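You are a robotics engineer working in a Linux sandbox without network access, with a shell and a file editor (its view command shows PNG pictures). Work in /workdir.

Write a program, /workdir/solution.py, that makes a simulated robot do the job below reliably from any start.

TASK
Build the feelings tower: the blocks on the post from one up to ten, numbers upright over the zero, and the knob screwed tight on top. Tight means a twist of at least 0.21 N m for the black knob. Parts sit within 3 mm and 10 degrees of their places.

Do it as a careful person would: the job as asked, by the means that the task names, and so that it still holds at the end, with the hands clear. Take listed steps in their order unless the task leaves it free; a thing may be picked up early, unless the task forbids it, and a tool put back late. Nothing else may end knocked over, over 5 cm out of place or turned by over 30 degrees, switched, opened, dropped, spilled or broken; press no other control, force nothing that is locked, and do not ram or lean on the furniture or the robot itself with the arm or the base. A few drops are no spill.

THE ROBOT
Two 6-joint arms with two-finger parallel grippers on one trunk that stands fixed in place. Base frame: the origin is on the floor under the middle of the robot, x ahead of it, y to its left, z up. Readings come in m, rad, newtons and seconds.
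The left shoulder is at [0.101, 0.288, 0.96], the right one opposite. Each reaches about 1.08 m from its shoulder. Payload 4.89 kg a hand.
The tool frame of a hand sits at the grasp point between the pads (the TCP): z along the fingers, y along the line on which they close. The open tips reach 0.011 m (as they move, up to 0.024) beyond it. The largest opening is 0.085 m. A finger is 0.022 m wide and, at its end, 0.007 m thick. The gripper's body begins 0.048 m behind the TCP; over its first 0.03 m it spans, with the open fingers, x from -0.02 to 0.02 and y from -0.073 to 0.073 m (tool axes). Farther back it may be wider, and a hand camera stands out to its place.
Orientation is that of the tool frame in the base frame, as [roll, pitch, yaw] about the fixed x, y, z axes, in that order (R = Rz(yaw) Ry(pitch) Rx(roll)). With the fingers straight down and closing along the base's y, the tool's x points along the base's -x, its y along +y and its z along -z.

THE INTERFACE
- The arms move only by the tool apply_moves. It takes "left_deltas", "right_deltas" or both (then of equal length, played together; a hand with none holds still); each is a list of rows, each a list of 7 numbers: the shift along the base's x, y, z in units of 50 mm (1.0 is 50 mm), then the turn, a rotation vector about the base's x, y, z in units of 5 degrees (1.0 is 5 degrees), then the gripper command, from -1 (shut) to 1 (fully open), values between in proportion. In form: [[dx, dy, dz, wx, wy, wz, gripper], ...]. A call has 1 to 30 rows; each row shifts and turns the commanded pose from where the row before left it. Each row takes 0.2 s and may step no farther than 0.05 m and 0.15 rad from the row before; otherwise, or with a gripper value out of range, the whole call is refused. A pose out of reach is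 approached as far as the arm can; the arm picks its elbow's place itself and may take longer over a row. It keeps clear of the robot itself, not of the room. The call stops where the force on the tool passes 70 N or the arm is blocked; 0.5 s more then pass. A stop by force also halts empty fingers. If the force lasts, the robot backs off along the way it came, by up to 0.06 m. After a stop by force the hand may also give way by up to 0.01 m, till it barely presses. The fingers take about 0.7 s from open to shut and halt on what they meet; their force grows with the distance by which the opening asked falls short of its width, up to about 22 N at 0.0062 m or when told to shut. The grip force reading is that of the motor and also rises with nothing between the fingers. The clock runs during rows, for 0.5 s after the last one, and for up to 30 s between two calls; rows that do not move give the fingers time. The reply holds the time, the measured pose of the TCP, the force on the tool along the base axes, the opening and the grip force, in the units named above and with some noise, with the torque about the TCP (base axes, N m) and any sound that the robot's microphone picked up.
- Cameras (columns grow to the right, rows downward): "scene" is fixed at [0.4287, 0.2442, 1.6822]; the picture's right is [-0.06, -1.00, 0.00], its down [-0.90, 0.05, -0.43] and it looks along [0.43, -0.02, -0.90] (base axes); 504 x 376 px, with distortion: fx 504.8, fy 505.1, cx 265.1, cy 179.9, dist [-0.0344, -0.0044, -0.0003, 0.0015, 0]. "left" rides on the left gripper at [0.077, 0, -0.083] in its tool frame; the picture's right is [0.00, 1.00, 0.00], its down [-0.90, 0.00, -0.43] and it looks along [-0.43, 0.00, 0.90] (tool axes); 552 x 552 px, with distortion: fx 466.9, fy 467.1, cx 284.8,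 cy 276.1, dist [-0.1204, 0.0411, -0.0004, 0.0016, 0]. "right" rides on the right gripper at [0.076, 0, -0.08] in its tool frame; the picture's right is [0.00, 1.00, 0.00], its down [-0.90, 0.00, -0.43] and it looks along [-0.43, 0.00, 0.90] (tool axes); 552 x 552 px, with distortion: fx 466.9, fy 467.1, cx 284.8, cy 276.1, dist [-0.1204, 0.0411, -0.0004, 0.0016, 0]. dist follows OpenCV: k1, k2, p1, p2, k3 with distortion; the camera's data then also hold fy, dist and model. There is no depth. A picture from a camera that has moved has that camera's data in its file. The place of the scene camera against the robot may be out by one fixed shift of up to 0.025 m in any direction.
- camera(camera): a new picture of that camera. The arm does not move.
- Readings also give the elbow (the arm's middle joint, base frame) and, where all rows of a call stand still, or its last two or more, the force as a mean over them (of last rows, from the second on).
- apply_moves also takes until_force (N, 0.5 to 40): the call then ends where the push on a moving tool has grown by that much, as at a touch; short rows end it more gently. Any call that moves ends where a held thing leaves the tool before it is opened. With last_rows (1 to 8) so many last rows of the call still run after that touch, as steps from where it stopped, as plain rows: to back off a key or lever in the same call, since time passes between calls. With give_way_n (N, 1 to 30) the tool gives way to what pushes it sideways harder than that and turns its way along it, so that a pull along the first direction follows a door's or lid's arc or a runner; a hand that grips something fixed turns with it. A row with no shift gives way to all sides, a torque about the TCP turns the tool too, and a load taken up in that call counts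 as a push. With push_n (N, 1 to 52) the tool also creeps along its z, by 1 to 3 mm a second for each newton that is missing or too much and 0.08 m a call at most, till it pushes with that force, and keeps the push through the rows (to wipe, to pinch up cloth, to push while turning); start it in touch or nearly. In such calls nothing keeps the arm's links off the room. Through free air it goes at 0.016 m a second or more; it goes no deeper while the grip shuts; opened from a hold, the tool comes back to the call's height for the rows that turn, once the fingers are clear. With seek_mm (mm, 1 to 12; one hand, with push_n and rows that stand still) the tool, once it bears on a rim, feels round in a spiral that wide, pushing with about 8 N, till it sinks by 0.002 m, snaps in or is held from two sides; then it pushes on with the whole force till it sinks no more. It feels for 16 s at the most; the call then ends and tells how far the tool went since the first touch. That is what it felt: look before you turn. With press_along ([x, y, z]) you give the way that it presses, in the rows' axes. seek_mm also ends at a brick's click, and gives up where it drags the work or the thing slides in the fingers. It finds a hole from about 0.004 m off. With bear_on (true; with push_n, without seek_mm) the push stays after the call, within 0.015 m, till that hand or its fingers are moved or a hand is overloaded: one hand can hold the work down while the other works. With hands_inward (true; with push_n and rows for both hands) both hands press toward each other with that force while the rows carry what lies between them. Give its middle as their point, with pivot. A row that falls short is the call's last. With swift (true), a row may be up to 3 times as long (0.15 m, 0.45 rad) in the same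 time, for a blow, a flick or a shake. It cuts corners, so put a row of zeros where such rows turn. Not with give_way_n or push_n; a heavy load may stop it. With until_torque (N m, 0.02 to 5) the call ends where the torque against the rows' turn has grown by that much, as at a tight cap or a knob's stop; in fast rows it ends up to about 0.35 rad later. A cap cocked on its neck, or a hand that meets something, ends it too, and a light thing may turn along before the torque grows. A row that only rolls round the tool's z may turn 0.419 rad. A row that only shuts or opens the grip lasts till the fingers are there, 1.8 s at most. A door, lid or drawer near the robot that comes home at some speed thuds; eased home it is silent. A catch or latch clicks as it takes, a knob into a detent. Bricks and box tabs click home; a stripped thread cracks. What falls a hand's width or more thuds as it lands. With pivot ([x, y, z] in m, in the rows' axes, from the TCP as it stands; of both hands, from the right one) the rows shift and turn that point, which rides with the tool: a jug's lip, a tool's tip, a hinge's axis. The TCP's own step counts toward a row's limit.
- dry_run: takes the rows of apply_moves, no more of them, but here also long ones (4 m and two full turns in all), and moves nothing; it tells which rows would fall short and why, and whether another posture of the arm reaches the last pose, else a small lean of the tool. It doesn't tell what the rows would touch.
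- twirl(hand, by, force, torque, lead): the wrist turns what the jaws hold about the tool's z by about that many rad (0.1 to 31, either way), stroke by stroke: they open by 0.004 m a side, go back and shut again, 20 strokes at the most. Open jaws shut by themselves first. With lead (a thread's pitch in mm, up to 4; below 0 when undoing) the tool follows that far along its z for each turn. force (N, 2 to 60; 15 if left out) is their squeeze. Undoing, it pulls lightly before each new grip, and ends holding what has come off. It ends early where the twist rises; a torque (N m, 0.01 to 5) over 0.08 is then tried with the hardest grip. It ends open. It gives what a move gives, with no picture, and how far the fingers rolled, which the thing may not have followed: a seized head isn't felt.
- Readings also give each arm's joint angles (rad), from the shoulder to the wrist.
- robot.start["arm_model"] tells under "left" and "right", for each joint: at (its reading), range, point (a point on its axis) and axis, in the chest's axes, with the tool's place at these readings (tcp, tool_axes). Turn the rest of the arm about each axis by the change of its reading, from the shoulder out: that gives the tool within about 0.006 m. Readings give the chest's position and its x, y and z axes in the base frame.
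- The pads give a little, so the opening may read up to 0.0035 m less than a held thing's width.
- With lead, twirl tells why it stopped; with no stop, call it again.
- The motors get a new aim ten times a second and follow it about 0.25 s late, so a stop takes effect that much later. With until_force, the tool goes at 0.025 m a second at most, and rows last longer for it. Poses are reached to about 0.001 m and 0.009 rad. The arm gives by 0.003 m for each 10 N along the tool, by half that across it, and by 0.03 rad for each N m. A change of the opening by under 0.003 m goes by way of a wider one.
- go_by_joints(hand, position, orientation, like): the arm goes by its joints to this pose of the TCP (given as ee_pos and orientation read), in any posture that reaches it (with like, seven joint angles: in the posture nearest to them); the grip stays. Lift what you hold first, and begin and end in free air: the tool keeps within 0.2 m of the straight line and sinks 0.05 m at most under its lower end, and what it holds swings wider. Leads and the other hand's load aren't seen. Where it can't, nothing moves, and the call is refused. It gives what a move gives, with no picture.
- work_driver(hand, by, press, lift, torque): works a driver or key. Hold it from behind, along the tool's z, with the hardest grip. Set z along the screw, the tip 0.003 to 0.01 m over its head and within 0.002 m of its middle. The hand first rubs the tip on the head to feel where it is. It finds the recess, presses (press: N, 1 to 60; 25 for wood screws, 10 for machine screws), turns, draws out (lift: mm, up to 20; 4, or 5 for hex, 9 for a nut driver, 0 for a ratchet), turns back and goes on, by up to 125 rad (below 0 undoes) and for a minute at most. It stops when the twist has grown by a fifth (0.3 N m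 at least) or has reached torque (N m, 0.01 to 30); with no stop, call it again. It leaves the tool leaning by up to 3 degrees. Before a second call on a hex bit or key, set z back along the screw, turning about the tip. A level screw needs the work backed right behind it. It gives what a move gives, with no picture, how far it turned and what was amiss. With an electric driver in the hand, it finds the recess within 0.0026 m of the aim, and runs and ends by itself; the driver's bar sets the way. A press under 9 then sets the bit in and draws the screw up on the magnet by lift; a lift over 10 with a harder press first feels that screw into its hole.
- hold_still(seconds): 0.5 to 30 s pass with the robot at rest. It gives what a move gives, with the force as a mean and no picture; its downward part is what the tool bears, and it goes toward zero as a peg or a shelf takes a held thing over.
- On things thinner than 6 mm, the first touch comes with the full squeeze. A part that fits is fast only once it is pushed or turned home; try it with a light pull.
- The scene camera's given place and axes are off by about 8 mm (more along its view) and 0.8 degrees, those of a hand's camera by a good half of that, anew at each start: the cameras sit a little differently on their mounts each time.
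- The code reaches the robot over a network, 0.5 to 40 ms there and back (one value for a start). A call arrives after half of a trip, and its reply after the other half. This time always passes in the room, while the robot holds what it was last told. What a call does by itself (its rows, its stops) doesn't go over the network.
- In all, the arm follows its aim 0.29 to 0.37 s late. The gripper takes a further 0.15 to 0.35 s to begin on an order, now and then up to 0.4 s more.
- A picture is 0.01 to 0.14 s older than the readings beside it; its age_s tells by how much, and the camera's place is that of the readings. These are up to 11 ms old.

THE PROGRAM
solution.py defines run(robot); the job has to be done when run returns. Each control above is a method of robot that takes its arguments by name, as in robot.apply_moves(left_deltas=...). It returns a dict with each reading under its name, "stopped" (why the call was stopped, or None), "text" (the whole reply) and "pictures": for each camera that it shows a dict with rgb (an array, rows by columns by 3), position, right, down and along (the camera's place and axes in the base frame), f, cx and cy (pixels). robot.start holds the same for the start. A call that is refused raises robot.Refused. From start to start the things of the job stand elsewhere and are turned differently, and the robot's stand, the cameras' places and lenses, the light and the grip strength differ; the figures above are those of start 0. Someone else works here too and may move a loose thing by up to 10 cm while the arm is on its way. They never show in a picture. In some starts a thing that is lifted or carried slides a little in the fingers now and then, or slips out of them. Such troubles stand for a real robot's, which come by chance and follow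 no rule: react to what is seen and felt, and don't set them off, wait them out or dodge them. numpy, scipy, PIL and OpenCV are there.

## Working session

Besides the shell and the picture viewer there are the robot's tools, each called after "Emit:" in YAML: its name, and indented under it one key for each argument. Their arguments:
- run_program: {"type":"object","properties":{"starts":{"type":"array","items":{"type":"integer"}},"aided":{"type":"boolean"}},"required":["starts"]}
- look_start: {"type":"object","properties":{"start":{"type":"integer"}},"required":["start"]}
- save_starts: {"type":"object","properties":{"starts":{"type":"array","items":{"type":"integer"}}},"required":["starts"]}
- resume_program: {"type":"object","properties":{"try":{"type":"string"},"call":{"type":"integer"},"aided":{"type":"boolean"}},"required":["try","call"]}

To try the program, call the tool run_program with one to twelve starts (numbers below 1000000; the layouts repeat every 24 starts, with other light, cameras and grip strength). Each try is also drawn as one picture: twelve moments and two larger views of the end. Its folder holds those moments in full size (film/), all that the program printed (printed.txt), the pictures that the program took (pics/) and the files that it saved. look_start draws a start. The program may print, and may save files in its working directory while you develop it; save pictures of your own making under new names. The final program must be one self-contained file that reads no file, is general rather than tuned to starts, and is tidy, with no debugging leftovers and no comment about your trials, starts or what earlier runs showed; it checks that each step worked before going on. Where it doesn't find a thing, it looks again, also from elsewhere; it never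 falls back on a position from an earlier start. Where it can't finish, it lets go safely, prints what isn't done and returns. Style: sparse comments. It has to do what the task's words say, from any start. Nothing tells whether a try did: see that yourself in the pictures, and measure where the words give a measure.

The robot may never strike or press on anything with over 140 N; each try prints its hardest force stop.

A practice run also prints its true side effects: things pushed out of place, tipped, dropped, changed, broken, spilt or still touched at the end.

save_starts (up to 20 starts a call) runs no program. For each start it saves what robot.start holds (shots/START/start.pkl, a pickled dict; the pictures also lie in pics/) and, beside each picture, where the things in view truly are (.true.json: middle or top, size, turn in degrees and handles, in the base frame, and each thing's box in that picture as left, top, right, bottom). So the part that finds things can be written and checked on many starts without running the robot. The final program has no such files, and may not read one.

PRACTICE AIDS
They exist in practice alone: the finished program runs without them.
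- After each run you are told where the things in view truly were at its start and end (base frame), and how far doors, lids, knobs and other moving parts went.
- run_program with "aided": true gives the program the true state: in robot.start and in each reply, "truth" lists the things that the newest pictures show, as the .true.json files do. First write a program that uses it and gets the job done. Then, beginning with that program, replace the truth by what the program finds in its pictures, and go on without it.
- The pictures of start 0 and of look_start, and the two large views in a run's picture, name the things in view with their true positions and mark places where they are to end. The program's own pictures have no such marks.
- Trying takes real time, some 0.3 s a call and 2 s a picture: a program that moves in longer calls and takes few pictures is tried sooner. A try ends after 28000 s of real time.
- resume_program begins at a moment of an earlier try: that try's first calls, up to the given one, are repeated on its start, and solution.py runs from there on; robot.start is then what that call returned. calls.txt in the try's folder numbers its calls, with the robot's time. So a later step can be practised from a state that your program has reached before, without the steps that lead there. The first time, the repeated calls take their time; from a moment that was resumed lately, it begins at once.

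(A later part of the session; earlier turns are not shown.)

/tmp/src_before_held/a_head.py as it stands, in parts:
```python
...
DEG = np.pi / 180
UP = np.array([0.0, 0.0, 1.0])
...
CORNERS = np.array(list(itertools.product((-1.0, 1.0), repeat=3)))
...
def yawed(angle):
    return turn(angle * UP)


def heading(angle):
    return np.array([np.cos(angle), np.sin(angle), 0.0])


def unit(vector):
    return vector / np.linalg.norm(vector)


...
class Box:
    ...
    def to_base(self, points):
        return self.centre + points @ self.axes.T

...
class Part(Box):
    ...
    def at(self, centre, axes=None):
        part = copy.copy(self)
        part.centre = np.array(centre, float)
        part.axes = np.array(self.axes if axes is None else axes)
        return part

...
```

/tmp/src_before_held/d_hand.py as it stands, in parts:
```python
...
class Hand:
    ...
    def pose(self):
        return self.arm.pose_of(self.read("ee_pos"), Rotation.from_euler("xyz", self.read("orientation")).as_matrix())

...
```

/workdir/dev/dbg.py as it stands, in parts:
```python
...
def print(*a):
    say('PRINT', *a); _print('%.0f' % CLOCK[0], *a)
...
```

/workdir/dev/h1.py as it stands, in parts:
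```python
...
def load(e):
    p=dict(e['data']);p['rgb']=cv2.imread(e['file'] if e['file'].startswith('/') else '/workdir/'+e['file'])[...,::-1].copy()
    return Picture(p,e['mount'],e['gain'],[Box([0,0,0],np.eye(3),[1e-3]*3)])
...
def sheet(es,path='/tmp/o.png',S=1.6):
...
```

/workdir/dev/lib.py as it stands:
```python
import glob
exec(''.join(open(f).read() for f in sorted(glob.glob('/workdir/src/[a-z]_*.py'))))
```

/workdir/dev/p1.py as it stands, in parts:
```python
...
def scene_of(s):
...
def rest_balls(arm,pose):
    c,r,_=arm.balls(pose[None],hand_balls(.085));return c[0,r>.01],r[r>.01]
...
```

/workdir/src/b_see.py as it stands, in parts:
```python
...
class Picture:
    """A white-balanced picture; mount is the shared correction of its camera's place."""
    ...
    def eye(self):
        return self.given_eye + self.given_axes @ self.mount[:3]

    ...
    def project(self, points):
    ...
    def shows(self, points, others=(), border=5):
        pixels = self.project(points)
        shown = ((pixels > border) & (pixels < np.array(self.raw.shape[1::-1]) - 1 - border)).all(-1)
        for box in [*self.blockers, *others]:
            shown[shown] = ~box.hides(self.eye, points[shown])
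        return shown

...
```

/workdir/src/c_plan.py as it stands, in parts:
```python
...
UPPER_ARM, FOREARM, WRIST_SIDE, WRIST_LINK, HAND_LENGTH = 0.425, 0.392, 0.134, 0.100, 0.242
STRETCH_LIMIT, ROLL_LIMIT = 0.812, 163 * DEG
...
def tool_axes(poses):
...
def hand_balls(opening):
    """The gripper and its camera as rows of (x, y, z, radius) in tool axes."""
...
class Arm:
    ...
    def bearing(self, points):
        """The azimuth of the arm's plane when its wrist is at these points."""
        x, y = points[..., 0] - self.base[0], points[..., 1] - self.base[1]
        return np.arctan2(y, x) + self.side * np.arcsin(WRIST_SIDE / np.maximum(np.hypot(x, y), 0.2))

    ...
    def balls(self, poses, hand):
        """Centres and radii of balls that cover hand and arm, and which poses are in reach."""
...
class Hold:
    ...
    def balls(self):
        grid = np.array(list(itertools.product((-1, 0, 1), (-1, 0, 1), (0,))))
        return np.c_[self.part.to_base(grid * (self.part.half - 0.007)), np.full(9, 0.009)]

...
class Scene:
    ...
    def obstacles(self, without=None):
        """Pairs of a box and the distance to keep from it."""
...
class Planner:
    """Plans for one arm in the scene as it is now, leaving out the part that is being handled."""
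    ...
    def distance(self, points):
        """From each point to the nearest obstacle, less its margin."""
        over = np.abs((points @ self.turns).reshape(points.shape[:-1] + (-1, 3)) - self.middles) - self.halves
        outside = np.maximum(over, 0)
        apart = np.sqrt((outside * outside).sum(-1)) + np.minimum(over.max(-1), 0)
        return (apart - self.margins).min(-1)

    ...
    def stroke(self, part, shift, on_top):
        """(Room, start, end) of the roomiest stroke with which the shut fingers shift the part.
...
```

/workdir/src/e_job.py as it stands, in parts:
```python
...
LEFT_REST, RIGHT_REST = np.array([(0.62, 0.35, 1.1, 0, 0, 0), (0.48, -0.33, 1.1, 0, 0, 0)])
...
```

```bash
cd /workdir; cat > /tmp/s4.py <<'EOF'
import sys;sys.path.insert(0,'dev')
from p1 import *
st=pickle.load(open('shots/4/start.pkl','rb'))
sc=scene_of(4);sc.speaker.centre[:2]=[.858,-.037];L,R=Arm(st,'left'),Arm(st,'right')
print('base',L.base,R.base,'sheet',sc.sheet.to_base(np.array([-.098,0,-.14])),sc.sheet.yaw/DEG)
names={}
def why(P,pose,op,n=1):
    c,r,ok=P.arm.balls(pose[None],hand_balls(op));c=c[0];out=[]
    for i,(b,m) in enumerate(P.scene.obstacles(n)):
        d=b.distance(c)-r-m
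        if d.min()<.004: out.append((getattr(b,'name',None) or (b.centre[:2]).round(2).tolist(),int(d.argmin()),round(d.min()*1e3,1)))
    # reach
    global STRETCH_LIMIT
    import p1
    return out
def stretch(arm,pose):
    ax=tool_axes(pose);w=pose[:3]-HAND_LENGTH*ax[:,2];b=arm.bearing(w);a=heading(b);l=np.cross(UP,a);k=unit(np.cross(ax[:,2],l));e=w-WRIST_LINK*k
    return round(float(np.hypot((e-arm.base)@a,e[2]-arm.base[2])),3),round((pose[3]-b)/DEG)
if __name__=='__main__':
  for cen,yaw in (([.941,-.02],15),([.940,-.005],4)):
    part=sc.loose[1]=sc.loose[1].at([*cen,.739],yawed(yaw*DEG));print('==',cen)
    for arm in (L,R):
      for top in (0,1):
        for ang,ln in ((105,.028),(90,.028),(75,.028),(105,.045),(90,.045),(-90,.028)):
            P=Planner(sc,arm,1,None if arm is L else rest_balls(L,LEFT_REST));room,p,e=P.stroke(part,ln*heading(ang*DEG),top)
            print('LR'[arm is R],('push','draw')[top],ang,ln,'%.1f'%(room*1e3),(p[3:]/DEG).round(),stretch(arm,p),stretch(arm,e),why(P,p,0),why(P,e,0),flush=True)
EOF
OMP_NUM_THREADS=1 timeout 560 python /tmp/s4.py
```

```text
base [0.060368 0.419876 0.9601  ] [ 0.060032 -0.420124  0.9601  ] sheet [0.97170905 0.23667466 0.73      ] -0.5729386976835024
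== [0.941, -0.02]
L push 105 0.028 -22.3 [-21.  23.  30.] (0.812, -9) (0.791, -11) [([0.79, 0.2], 61, np.float64(-22.2)), ([1.11, 0.24], 9, np.float64(-3.8)), ([0.86, -0.04], 35, np.float64(3.3))] [([0.79, 0.2], 58, np.float64(-22.3)), ([0.86, -0.04], 35, np.float64(-6.0))]
L push 90 0.028 -18.2 [-142.   22.  -31.] (0.81, -131) (0.797, -133) [([0.79, 0.2], 61, np.float64(-18.1)), ([1.11, 0.24], 21, np.float64(-15.9)), ([0.86, -0.04], 38, np.float64(-17.3))] [([0.79, 0.2], 51, np.float64(-18.2)), ([1.11, 0.24], 21, np.float64(-15.6))]
L push 75 0.028 -15.3 [-30.  27.  31.] (0.812, -18) (0.809, -20) [([0.79, 0.2], 61, np.float64(-15.2)), ([1.11, 0.24], 9, np.float64(-4.4)), ([0.86, -0.04], 35, np.float64(-8.4))] [([0.79, 0.2], 51, np.float64(-15.3)), ([1.11, 0.24], 9, np.float64(-12.9)), ([0.86, -0.04], 35, np.float64(1.0))]
L push 105 0.045 -26.1 [22. 33. 50.] (0.744, 35) (0.711, 31) [([0.79, 0.2], 60, np.float64(-25.3)), ('stand', 60, np.float64(-16.1)), ([0.86, -0.04], 41, np.float64(-25.7))] [(4, 51, np.float64(-5.5)), (6, 13, np.float64(-0.5)), (7, 60, np.float64(-3.3)), (8, 20, np.float64(-4.4)), ([0.79, 0.2], 50, np.float64(-26.1)), ('stand', 60, np.float64(-8.1)), ([0.86, -0.04], 35, np.float64(2.6))]
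L push 90 0.045 -26.2 [ 53. -29.  27.] (0.808, 65) (0.789, 62) [([0.79, 0.2], 61, np.float64(-26.2)), ([0.86, -0.04], 12, np.float64(-14.3))] [([0.79, 0.2], 51, np.float64(-26.1)), ([0.86, -0.04], 20, np.float64(-2.1))]
L push -90 0.028 -6.7 [-133.  -12.  -50.] (0.695, -122) (0.71, -120) [(6, 35, np.float64(-2.1)), ([0.79, 0.2], 50, np.float64(-3.4))] [([0.79, 0.2], 60, np.float64(-5.1)), ([0.86, -0.04], 9, np.float64(-6.7))]
L draw 105 0.028 -10.8 [-106.   28.  -10.] (0.811, -94) (0.795, -96) [([0.79, 0.2], 61, np.float64(-8.9)), ([1.11, 0.24], 13, np.float64(1.1)), ([0.86, -0.04], 29, np.float64(-1.7))] [([0.79, 0.2], 57, np.float64(-10.8))]
L draw 90 0.028 -9.1 [-84.  29.   1.] (0.81, -73) (0.801, -75) [([0.79, 0.2], 61, np.float64(-9.0)), ([1.11, 0.24], 13, np.float64(2.2)), ([0.86, -0.04], 29, np.float64(-9.1))] [([0.79, 0.2], 51, np.float64(-8.0)), ([1.11, 0.24], 13, np.float64(2.5))]
L draw 75 0.028 -8.9 [ 77. -29.   8.] (0.811, 89) (0.809, 87) [([0.79, 0.2], 61, np.float64(-8.9)), ([1.11, 0.24], 31, np.float64(0.9)), ([0.86, -0.04], 11, np.float64(-5.0))] [([0.79, 0.2], 51, np.float64(-8.3)), ([1.11, 0.24], 31, np.float64(-5.6))]
L draw 105 0.045 -15.7 [-75.  27.   3.] (0.81, -63) (0.784, -66) [([0.79, 0.2], 61, np.float64(-15.0)), ([1.11, 0.24], 9, np.float64(1.3)), ([0.86, -0.04], 30, np.float64(-15.2))] [([0.79, 0.2], 57, np.float64(-15.7))]
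L draw 90 0.045 -12.5 [ 95. -26.  -1.] (0.81, 107) (0.795, 104) [([0.79, 0.2], 61, np.float64(-12.5)), ([0.86, -0.04], 11, np.float64(-12.5))] [([0.79, 0.2], 51, np.float64(-11.0))]
L draw -90 0.028 -16.8 [-93.  38.  -9.] (0.802, -83) (0.812, -82) [([0.79, 0.2], 51, np.float64(-12.9)), ([1.11, 0.24], 13, np.float64(-11.5)), ([0.86, -0.04], 30, np.float64(0.5))] [([0.79, 0.2], 61, np.float64(-14.9)), ([1.11, 0.24], 13, np.float64(-11.5)), ([0.86, -0.04], 31, np.float64(-16.8))]
R push 105 0.028 -2.0 [  4.   2. -33.] (0.811, -1) (0.811, -3) [([0.87, -0.54], 42, np.float64(-2.0))] [([0.86, -0.04], 20, np.float64(-1.4)), ([0.87, -0.54], 42, np.float64(-2.0))]
R push 90 0.028 -1.9 [-144.  -17.   12.] (0.798, -152) (0.809, -154) [([0.86, -0.04], 31, np.float64(-1.9)), ([0.87, -0.54], 16, np.float64(-1.6))] [([0.86, -0.04], 31, np.float64(-1.9)), ([0.87, -0.54], 16, np.float64(-1.6))]
R push 75 0.028 -4.4 [ -1.   2. -35.] (0.793, -6) (0.811, -8) [([0.87, -0.54], 42, np.float64(-3.8))] [([0.86, -0.04], 20, np.float64(-4.4)), ([0.87, -0.54], 42, np.float64(-3.8))]
R push 105 0.045 -7.7 [-144.  -20.   19.] (0.809, -151) (0.811, -154) [([0.87, -0.54], 38, np.float64(-3.7)), ([1.13, -0.34], 13, np.float64(3.2))] [([0.86, -0.04], 38, np.float64(-7.7)), ([0.87, -0.54], 16, np.float64(-7.0))]
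R push 90 0.045 -6.7 [-141.  -19.   15.] (0.795, -149) (0.811, -152) [([0.86, -0.04], 31, np.float64(-6.3)), ([0.87, -0.54], 16, np.float64(-5.5))] [([0.86, -0.04], 38, np.float64(-6.7)), ([0.87, -0.54], 16, np.float64(-5.4))]
R push -90 0.028 -9.5 [-137.  -23.   13.] (0.81, -150) (0.798, -148) [([1.11, 0.24], 1, np.float64(2.0)), ([0.86, -0.04], 39, np.float64(-9.5))] [([0.86, -0.04], 31, np.float64(-9.2)), ([0.87, -0.54], 16, np.float64(-9.5))]
R draw 105 0.028 -13.6 [-133.  -19.    6.] (0.807, -145) (0.811, -147) [([0.86, -0.04], 31, np.float64(-11.1))] [([0.86, -0.04], 38, np.float64(-13.6))]
R draw 90 0.028 -10.1 [87. 43.  0.] (0.804, 81) (0.812, 79) [([0.86, -0.04], 13, np.float64(-10.1)), ([0.87, -0.54], 19, np.float64(-9.1))] [([1.11, 0.24], 26, np.float64(3.8)), ([0.86, -0.04], 13, np.float64(-10.1)), ([0.87, -0.54], 21, np.float64(3.2))]
R draw 75 0.028 -11.3 [84. 44.  0.] (0.797, 77) (0.812, 76) [([0.86, -0.04], 13, np.float64(-11.3)), ([0.87, -0.54], 19, np.float64(-9.3))] [([1.11, 0.24], 26, np.float64(-4.5)), ([0.86, -0.04], 13, np.float64(-4.1))]
R draw 105 0.045 -12.5 [-124.  -19.   -1.] (0.804, -137) (0.811, -139) [([0.86, -0.04], 31, np.float64(-11.9))] [([0.86, -0.04], 38, np.float64(-12.5))]
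R draw 90 0.045 -12.4 [85. 40.  1.] (0.798, 79) (0.812, 76) [([0.86, -0.04], 13, np.float64(-12.3)), ([0.87, -0.54], 19, np.float64(-9.6))] [([1.11, 0.24], 28, np.float64(1.4)), ([0.86, -0.04], 13, np.float64(-12.4)), ([0.87, -0.54], 21, np.float64(-2.5))]
R draw -90 0.028 -6.7 [-138.  -18.    9.] (0.809, -150) (0.8, -148) [([0.86, -0.04], 31, np.float64(-6.7))] [([0.86, -0.04], 31, np.float64(-6.7))]
== [0.94, -0.005]
L push 105 0.028 -18.5 [29. 22. 50.] (0.734, 42) (0.712, 39) [([0.79, 0.2], 60, np.float64(-18.5)), ('stand', 60, np.float64(2.8)), ([0.86, -0.04], 41, np.float64(-18.5))] [([0.79, 0.2], 50, np.float64(-16.8)), ([0.86, -0.04], 35, np.float64(-3.3))]
L push 90 0.028 -16.1 [38. 10. 49.] (0.724, 51) (0.709, 48) [([0.79, 0.2], 60, np.float64(-14.8)), ([0.86, -0.04], 41, np.float64(-15.9))] [([0.79, 0.2], 50, np.float64(-16.1)), ([0.86, -0.04], 42, np.float64(2.1))]
L push 75 0.028 -15.4 [-6.  8. 36.] (0.811, 5) (0.808, 3) [([0.79, 0.2], 61, np.float64(-15.3)), ([0.86, -0.04], 46, np.float64(2.0))] [([0.79, 0.2], 51, np.float64(-15.4)), ([1.11, 0.24], 16, np.float64(0.9))]
L push 105 0.045 -21.2 [-156.  -33.  -50.] (0.732, -143) (0.7, -147) [([0.79, 0.2], 60, np.float64(-16.2)), ('stand', 60, np.float64(-16.3)), ([0.86, -0.04], 9, np.float64(-21.2))] [(4, 51, np.float64(-8.1)), (6, 31, np.float64(-6.4)), (7, 60, np.float64(-6.3)), ([0.79, 0.2], 50, np.float64(-20.6)), ('stand', 60, np.float64(-4.7))]
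L push 90 0.045 -20.0 [-142.  -15.  -50.] (0.722, -128) (0.701, -132) [([0.79, 0.2], 60, np.float64(-17.4)), ([0.86, -0.04], 19, np.float64(-20.0))] [(6, 35, np.float64(-1.7)), ([0.79, 0.2], 50, np.float64(-19.9))]
L push -90 0.028 -1.1 [-127.   -8.  -50.] (0.687, -116) (0.701, -114) [(6, 34, np.float64(-1.1)), ([0.79, 0.2], 50, np.float64(-0.4))] [([0.79, 0.2], 60, np.float64(2.8)), ([0.86, -0.04], 16, np.float64(-0.9))]
L draw 105 0.028 -6.1 [-83.  26.   1.] (0.81, -71) (0.794, -73) [([0.79, 0.2], 61, np.float64(-5.8)), ([1.11, 0.24], 13, np.float64(3.1)), ([0.86, -0.04], 29, np.float64(-3.8))] [([0.79, 0.2], 58, np.float64(-6.1))]
L draw 90 0.028 -2.8 [ 94. -25.  -1.] (0.811, 106) (0.802, 104) [([0.79, 0.2], 61, np.float64(-2.8)), ([0.86, -0.04], 11, np.float64(-0.6))] [([0.79, 0.2], 51, np.float64(-2.1))]
L draw 75 0.028 -4.7 [105. -26.  -5.] (0.808, 116) (0.806, 114) [([0.79, 0.2], 61, np.float64(-4.0)), ([1.11, 0.24], 35, np.float64(3.2)), ([0.86, -0.04], 11, np.float64(-3.7))] [([0.79, 0.2], 51, np.float64(-4.7)), ([1.11, 0.24], 35, np.float64(-3.4))]
L draw 105 0.045 -9.7 [-95.  23.  -5.] (0.81, -83) (0.785, -85) [([0.79, 0.2], 61, np.float64(-9.7)), ([1.11, 0.24], 13, np.float64(1.7)), ([0.86, -0.04], 29, np.float64(2.7))] [([0.79, 0.2], 51, np.float64(-9.7))]
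L draw 90 0.045 -9.1 [-101.   23.   -7.] (0.811, -89) (0.796, -92) [([0.79, 0.2], 61, np.float64(-9.1)), ([0.86, -0.04], 29, np.float64(3.0))] [([0.79, 0.2], 51, np.float64(-9.1))]
L draw -90 0.028 -11.5 [-106.   31.  -10.] (0.802, -96) (0.811, -95) [([0.79, 0.2], 51, np.float64(-11.5)), ([1.11, 0.24], 13, np.float64(2.9))] [([0.79, 0.2], 61, np.float64(-11.4)), ([1.11, 0.24], 13, np.float64(2.6)), ([0.86, -0.04], 29, np.float64(-9.8))]
R push 105 0.028 -8.3 [-141.  -21.   18.] (0.809, -149) (0.811, -152) [([0.86, -0.04], 31, np.float64(1.2)), ([0.87, -0.54], 16, np.float64(-6.1))] [([0.86, -0.04], 31, np.float64(-8.1)), ([0.87, -0.54], 16, np.float64(-8.3))]
R push 90 0.028 -6.1 [-140.  -21.   14.] (0.798, -149) (0.81, -151) [([0.86, -0.04], 31, np.float64(-6.1)), ([0.87, -0.54], 16, np.float64(-6.1))] [([1.11, 0.24], 20, np.float64(2.8)), ([0.86, -0.04], 31, np.float64(-6.1)), ([0.87, -0.54], 16, np.float64(-5.0))]
R push 75 0.028 -7.7 [  0.   0. -39.] (0.793, -4) (0.811, -7) [([0.87, -0.54], 46, np.float64(-7.5))] [([0.86, -0.04], 20, np.float64(-7.7)), ([0.87, -0.54], 42, np.float64(-7.0))]
R push 105 0.045 -8.8 [-131.  -23.   11.] (0.807, -140) (0.811, -143) [([0.86, -0.04], 31, np.float64(-1.5)), ([0.87, -0.54], 38, np.float64(-5.3))] [([0.86, -0.04], 39, np.float64(-8.8)), ([0.87, -0.54], 16, np.float64(2.5))]
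R push 90 0.045 -9.0 [-141.  -22.   16.] (0.794, -149) (0.812, -153) [([0.86, -0.04], 31, np.float64(-6.3)), ([0.87, -0.54], 16, np.float64(-8.8))] [([1.11, 0.24], 20, np.float64(-1.0)), ([0.86, -0.04], 39, np.float64(-9.0)), ([0.87, -0.54], 16, np.float64(0.8))]
R push -90 0.028 -2.4 [-126.   -8.  -50.] (0.811, -157) (0.79, -154) [(6, 34, np.float64(-0.3))] [([0.86, -0.04], 16, np.float64(-2.4))]
R draw 105 0.028 -12.1 [-119.  -19.   -3.] (0.806, -134) (0.81, -135) [([0.86, -0.04], 31, np.float64(-11.3))] [([0.86, -0.04], 38, np.float64(-12.1))]
R draw 90 0.028 -11.4 [-92. -49.  -0.] (0.803, -98) (0.811, -100) [([0.86, -0.04], 31, np.float64(-11.4)), ([0.87, -0.54], 41, np.float64(-11.1))] [([1.11, 0.24], 10, np.float64(2.7)), ([0.86, -0.04], 31, np.float64(-11.4)), ([0.87, -0.54], 46, np.float64(-2.1))]
R draw 75 0.028 -13.4 [-92. -50.  -3.] (0.794, -97) (0.81, -99) [([0.86, -0.04], 31, np.float64(-13.4)), ([0.87, -0.54], 41, np.float64(-13.0))] [([1.11, 0.24], 2, np.float64(-2.5)), ([0.86, -0.04], 31, np.float64(-6.2)), ([0.87, -0.54], 46, np.float64(-1.8))]
R draw 105 0.045 -15.0 [-114.  -20.   -4.] (0.802, -128) (0.81, -131) [([0.86, -0.04], 31, np.float64(-14.1))] [([0.86, -0.04], 38, np.float64(-15.0))]
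R draw 90 0.045 -12.9 [91. 48.  4.] (0.798, 85) (0.812, 82) [([0.86, -0.04], 9, np.float64(-12.9)), ([0.87, -0.54], 19, np.float64(-11.9))] [([1.11, 0.24], 29, np.float64(-4.8)), ([0.86, -0.04], 9, np.float64(-12.9)), ([0.87, -0.54], 21, np.float64(3.9))]
R draw -90 0.028 -11.4 [-93. -38.  -1.] (0.811, -102) (0.803, -100) [([0.86, -0.04], 31, np.float64(-11.4))] [([0.86, -0.04], 35, np.float64(-10.7)), ([0.87, -0.54], 31, np.float64(-8.8))]
```

View /workdir/runs/024_start76/film.png

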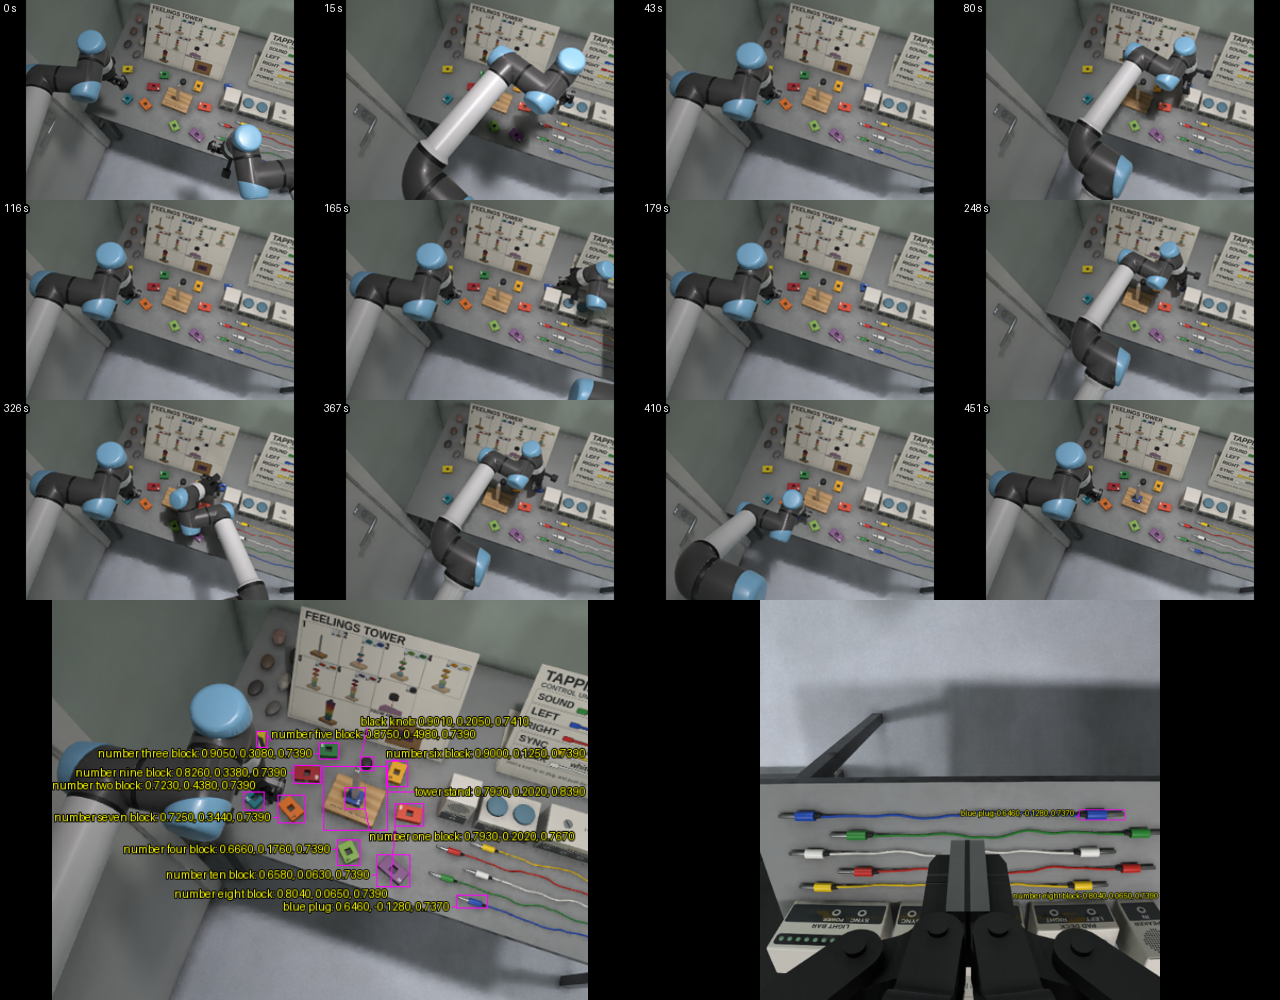

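```bash
cd /workdir; cat dev/rp.py; ls runs/024_start76/pics | head -60 | tr '\n' ' '; cat > /tmp/d1.py <<'EOF'
import sys;sys.path.insert(0,'dev')
from p1 import *; import json,glob,os
d='runs/024_start76'
mount=np.array([4.9,0.6,3.6,7.1,4.5,0.6])*1e-3
sc=scene_of(4);sc.speaker.centre[:2]=[.858,-.037]
x,y,_=sc.speaker.centre
ims=[]
for f in sorted(glob.glob(d+'/pics/*_left.png')):
    j=json.load(open(f[:-4]+'.json'));j['rgb']=cv2.imread(f)[...,::-1]
    p=Picture(j,mount,np.ones(3))
    t=np.array([[.9,-.1,.78],[.82,-.1,.78],[.86,-.18,.78]])
    if p.shows(t).all(): print(os.path.basename(f),p.eye.round(3),p.project(t).round().tolist())
EOF
python /tmp/d1.py
```

```text
"""replay helpers: pictures of a run"""
import sys;sys.path.insert(0,'/workdir/dev')
from lib import *; import pickle,os,json
def log_of(d): return pickle.load(open(d+'/log.pkl','rb'))
def files_of(d,L,cam='left'):
    """call number -> picture file"""
    fs=sorted(glob.glob(d+'/pics/*_%s.json'%cam));out={};j=0
    for i,(m,k,o) in enumerate(L):
        p=(o.get('pictures') or {}).get(cam)
        if p:
            for jj in range(j,len(fs)):
                if np.allclose(json.load(open(fs[jj]))['position'],p['position'],atol=2e-4):
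                    out[i]=fs[jj][:-4]+'png';j=jj+1;break
    return out
def data_of(L,F,i,cam='left'):
    p=dict(L[i][2]['pictures'][cam]);p['rgb']=cv2.imread(F[i])[...,::-1].copy();p['number']=i;return p
class Replay:
    """answers the program's calls from a log, as long as the methods agree"""
    class Refused(Exception): pass
    class End(Exception): pass
    def __init__(s,d,upto=None):
        s.L=log_of(d);s.F=files_of(d,s.L);s.i=0;s.start=s.L[0][2];s.upto=upto or len(s.L)-1
    def __getattr__(s,name):
        def call(**k):
            s.i+=1
            if s.i>s.upto or s.L[s.i][0]!=name: raise Replay.End((s.i,name))
            o=dict(s.L[s.i][2])
            if name=='camera': o['pictures']={'left':data_of(s.L,s.F,s.i)}
            return o
        return call
000_left.json 000_left.png 000_right.json 000_right.png 000_scene.json 000_scene.png 003_left.json 003_left.png 006_left.json 006_left.png 008_left.json 008_left.png 011_left.json 011_left.png 013_left.json 013_left.png 016_left.json 016_left.png 019_left.json 019_left.png 022_left.json 022_left.png 025_left.json 025_left.png 028_left.json 028_left.png 031_left.json 031_left.png 034_left.json 034_left.png 047_left.json 047_left.png 049_left.json 049_left.png 051_left.json 051_left.png 062_left.json 062_left.png 065_left.json 065_left.png 079_left.json 079_left.png 081_left.json 081_left.png 091_left.json 091_left.png 093_left.json 093_left.png 096_left.json 096_left.png 102_left.json 102_left.png 110_left.json 110_left.png 111_left.json 111_left.png 113_left.json 113_left.png 115_left.json 115_left.png 011_left.png [0.665 0.004 1.151] [[173.0, 335.0], [164.0, 256.0], [83.0, 297.0]]
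016_left.png [0.805 0.289 1.095] [[370.0, 407.0], [293.0, 407.0], [326.0, 451.0]]
022_left.png [0.901 0.026 1.076] [[281.0, 147.0], [399.0, 145.0], [335.0, 40.0]]
031_left.png [ 0.87  -0.059  1.075] [[273.0, 212.0], [382.0, 276.0], [390.0, 139.0]]
049_left.png [8.870e-01 1.000e-03 1.101e+00] [[270.0, 143.0], [383.0, 149.0], [331.0, 38.0]]
065_left.png [0.736 0.219 1.025] [[300.0, 345.0], [217.0, 324.0], [229.0, 377.0]]
```

```bash
cd /workdir; cat >> /tmp/d1.py <<'EOF'
def draw(im,p,box,col,z):
    P=p.project(box.to_base(CORNERS*box.half))*z
    for a,b in itertools.combinations(range(8),2):
        if np.abs(CORNERS[a]-CORNERS[b]).sum()==2:
            q=p.project(np.linspace(*box.to_base(CORNERS[[a,b]]*box.half),12))*z
            cv2.polylines(im,[q.round().astype(np.int32)],False,col,1)
for n in ('031','049','011','065'):
    f=d+'/pics/%s_left.png'%n
    j=json.load(open(f[:-4]+'.json'));j['rgb']=cv2.imread(f)[...,::-1];p=Picture(j,mount,np.ones(3))
    im=cv2.resize(cv2.imread(f),None,fx=1.5,fy=1.5,interpolation=cv2.INTER_CUBIC)
    draw(im,p,sc.speaker,(0,255,0),1.5);draw(im,p,Box([x+.01,y-.15,.77],np.eye(3),(.09,.2,.08)),(0,0,255),1.5);ims.append(im)
cv2.imwrite('/tmp/d.png',np.vstack([np.hstack(ims[:2]),np.hstack(ims[2:])]))
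EOF
python /tmp/d1.py >/dev/null
```

```text
(no output)
```

View /tmp/d.png

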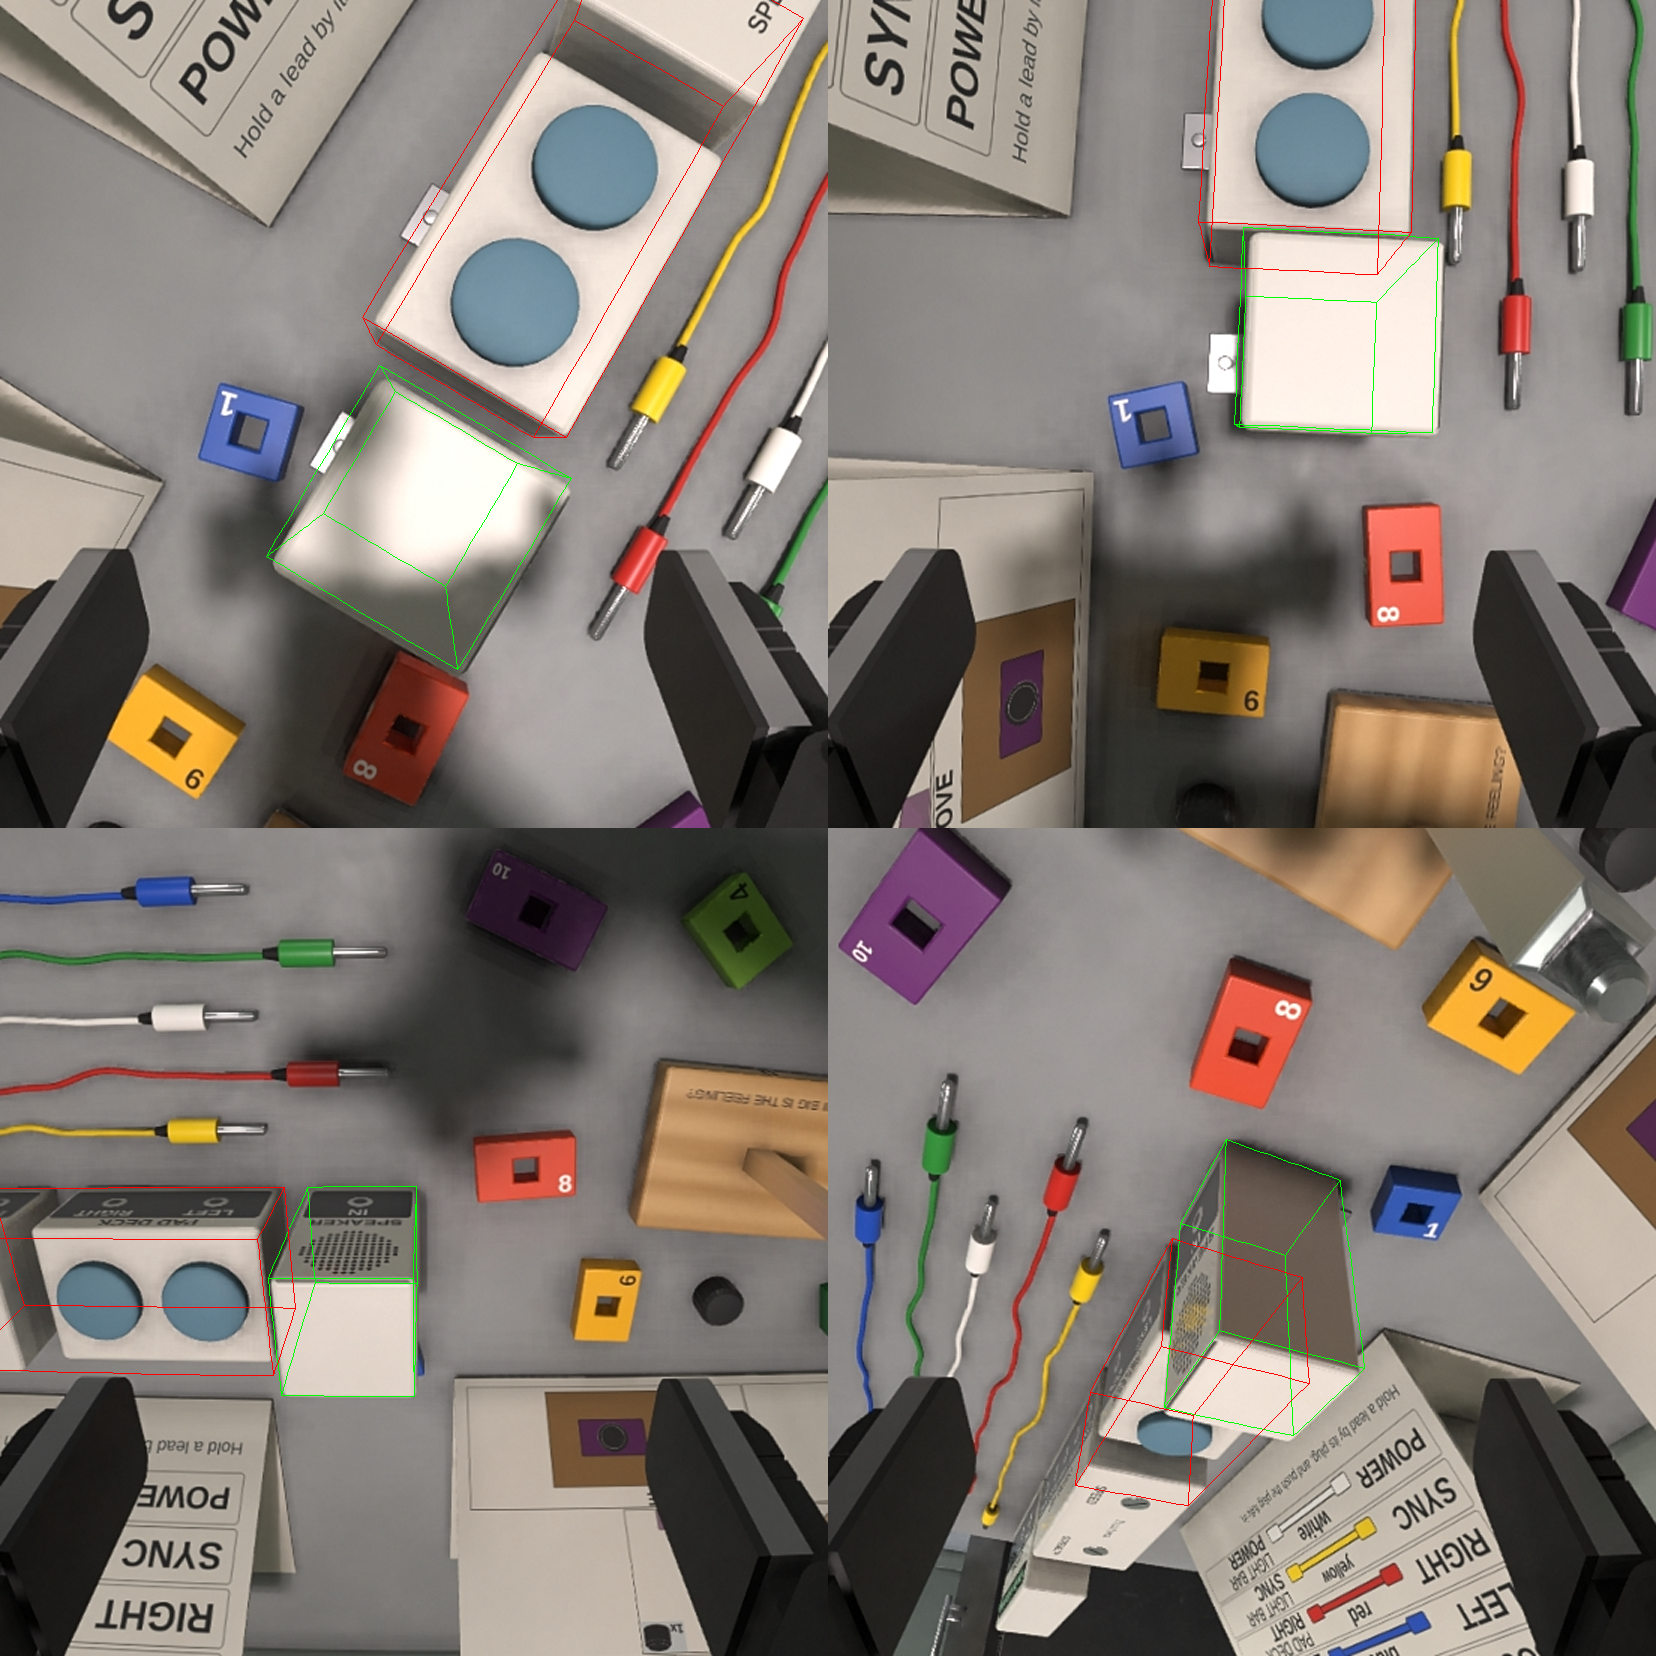

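```bash
cd /workdir; cat >> /tmp/d1.py <<'EOF'
from scipy.optimize import least_squares
P={}
for n in ('031','049','011','065'):
    f=d+'/pics/%s_left.png'%n
    j=json.load(open(f[:-4]+'.json'));j['rgb']=cv2.imread(f)[...,::-1];P[n]=Picture(j,mount,np.ones(3))
pts={'back-left':{'031':(376,323),'049':(381,222),'011':(272,532)},'back-right':{'031':(540,53),'011':(63,531)},
'front-right':{'031':(722,160),'011':(35,400)},'front-left':{'031':(566,434),'011':(261,403),'049':(586,231)},
'pad1':{'031':(515,302),'049':(484,149),'011':(205,473)},'pad2':{'031':(595,166),'011':(99,472)},
'spk back-left':{'031':(272,563),'049':(412,427),'011':(415,567),'065':(533,540)},'spk front-left':{'031':(463,673),'049':(612,434),'011':(418,452),'065':(389,504)},
'card corner':{'031':(270,225),'049':(242,215),'011':(272,573),'065':(557,502)},'sheet corner':{'031':(163,482),'049':(264,472),'011':(454,549),'065':(653,366)},
'next deck back-left':{'031':(598,-5),'011':(14,520)}}
for k,v in pts.items():
    r=least_squares(lambda X:np.concatenate([(P[n].project(X[None])[0]+.5)*1.5-.5-np.array(q) for n,q in v.items()]),[.86,-.1,.78])
    print('R',k,((r.x-[x,y,.7307])*1e3).round(1),np.abs(r.fun).max().round(1))
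EOF
python /tmp/d1.py | grep ^R
```

```text
R back-left [ 50.9 -52.3  69.8] 1.8
R back-right [  50.7 -182.8   71.3] 2.6
R front-right [ -36.3 -183.5   67.9] 1.2
R front-left [-36.5 -51.5  73. ] 4.0
R pad1 [  7.8 -86.6  72.9] 0.9
R pad2 [   7.8 -151.    72.5] 0.2
R spk back-left [ 32.6  35.8 125.5] 1.1
R spk front-left [-36.6  35.6 126.3] 4.0
R card corner [131.5 -73.7   4.3] 2.7
R sheet corner [111.5  62.3   3.1] 2.1
R next deck back-left [  42.7 -215.4   73.4] 2.4
```

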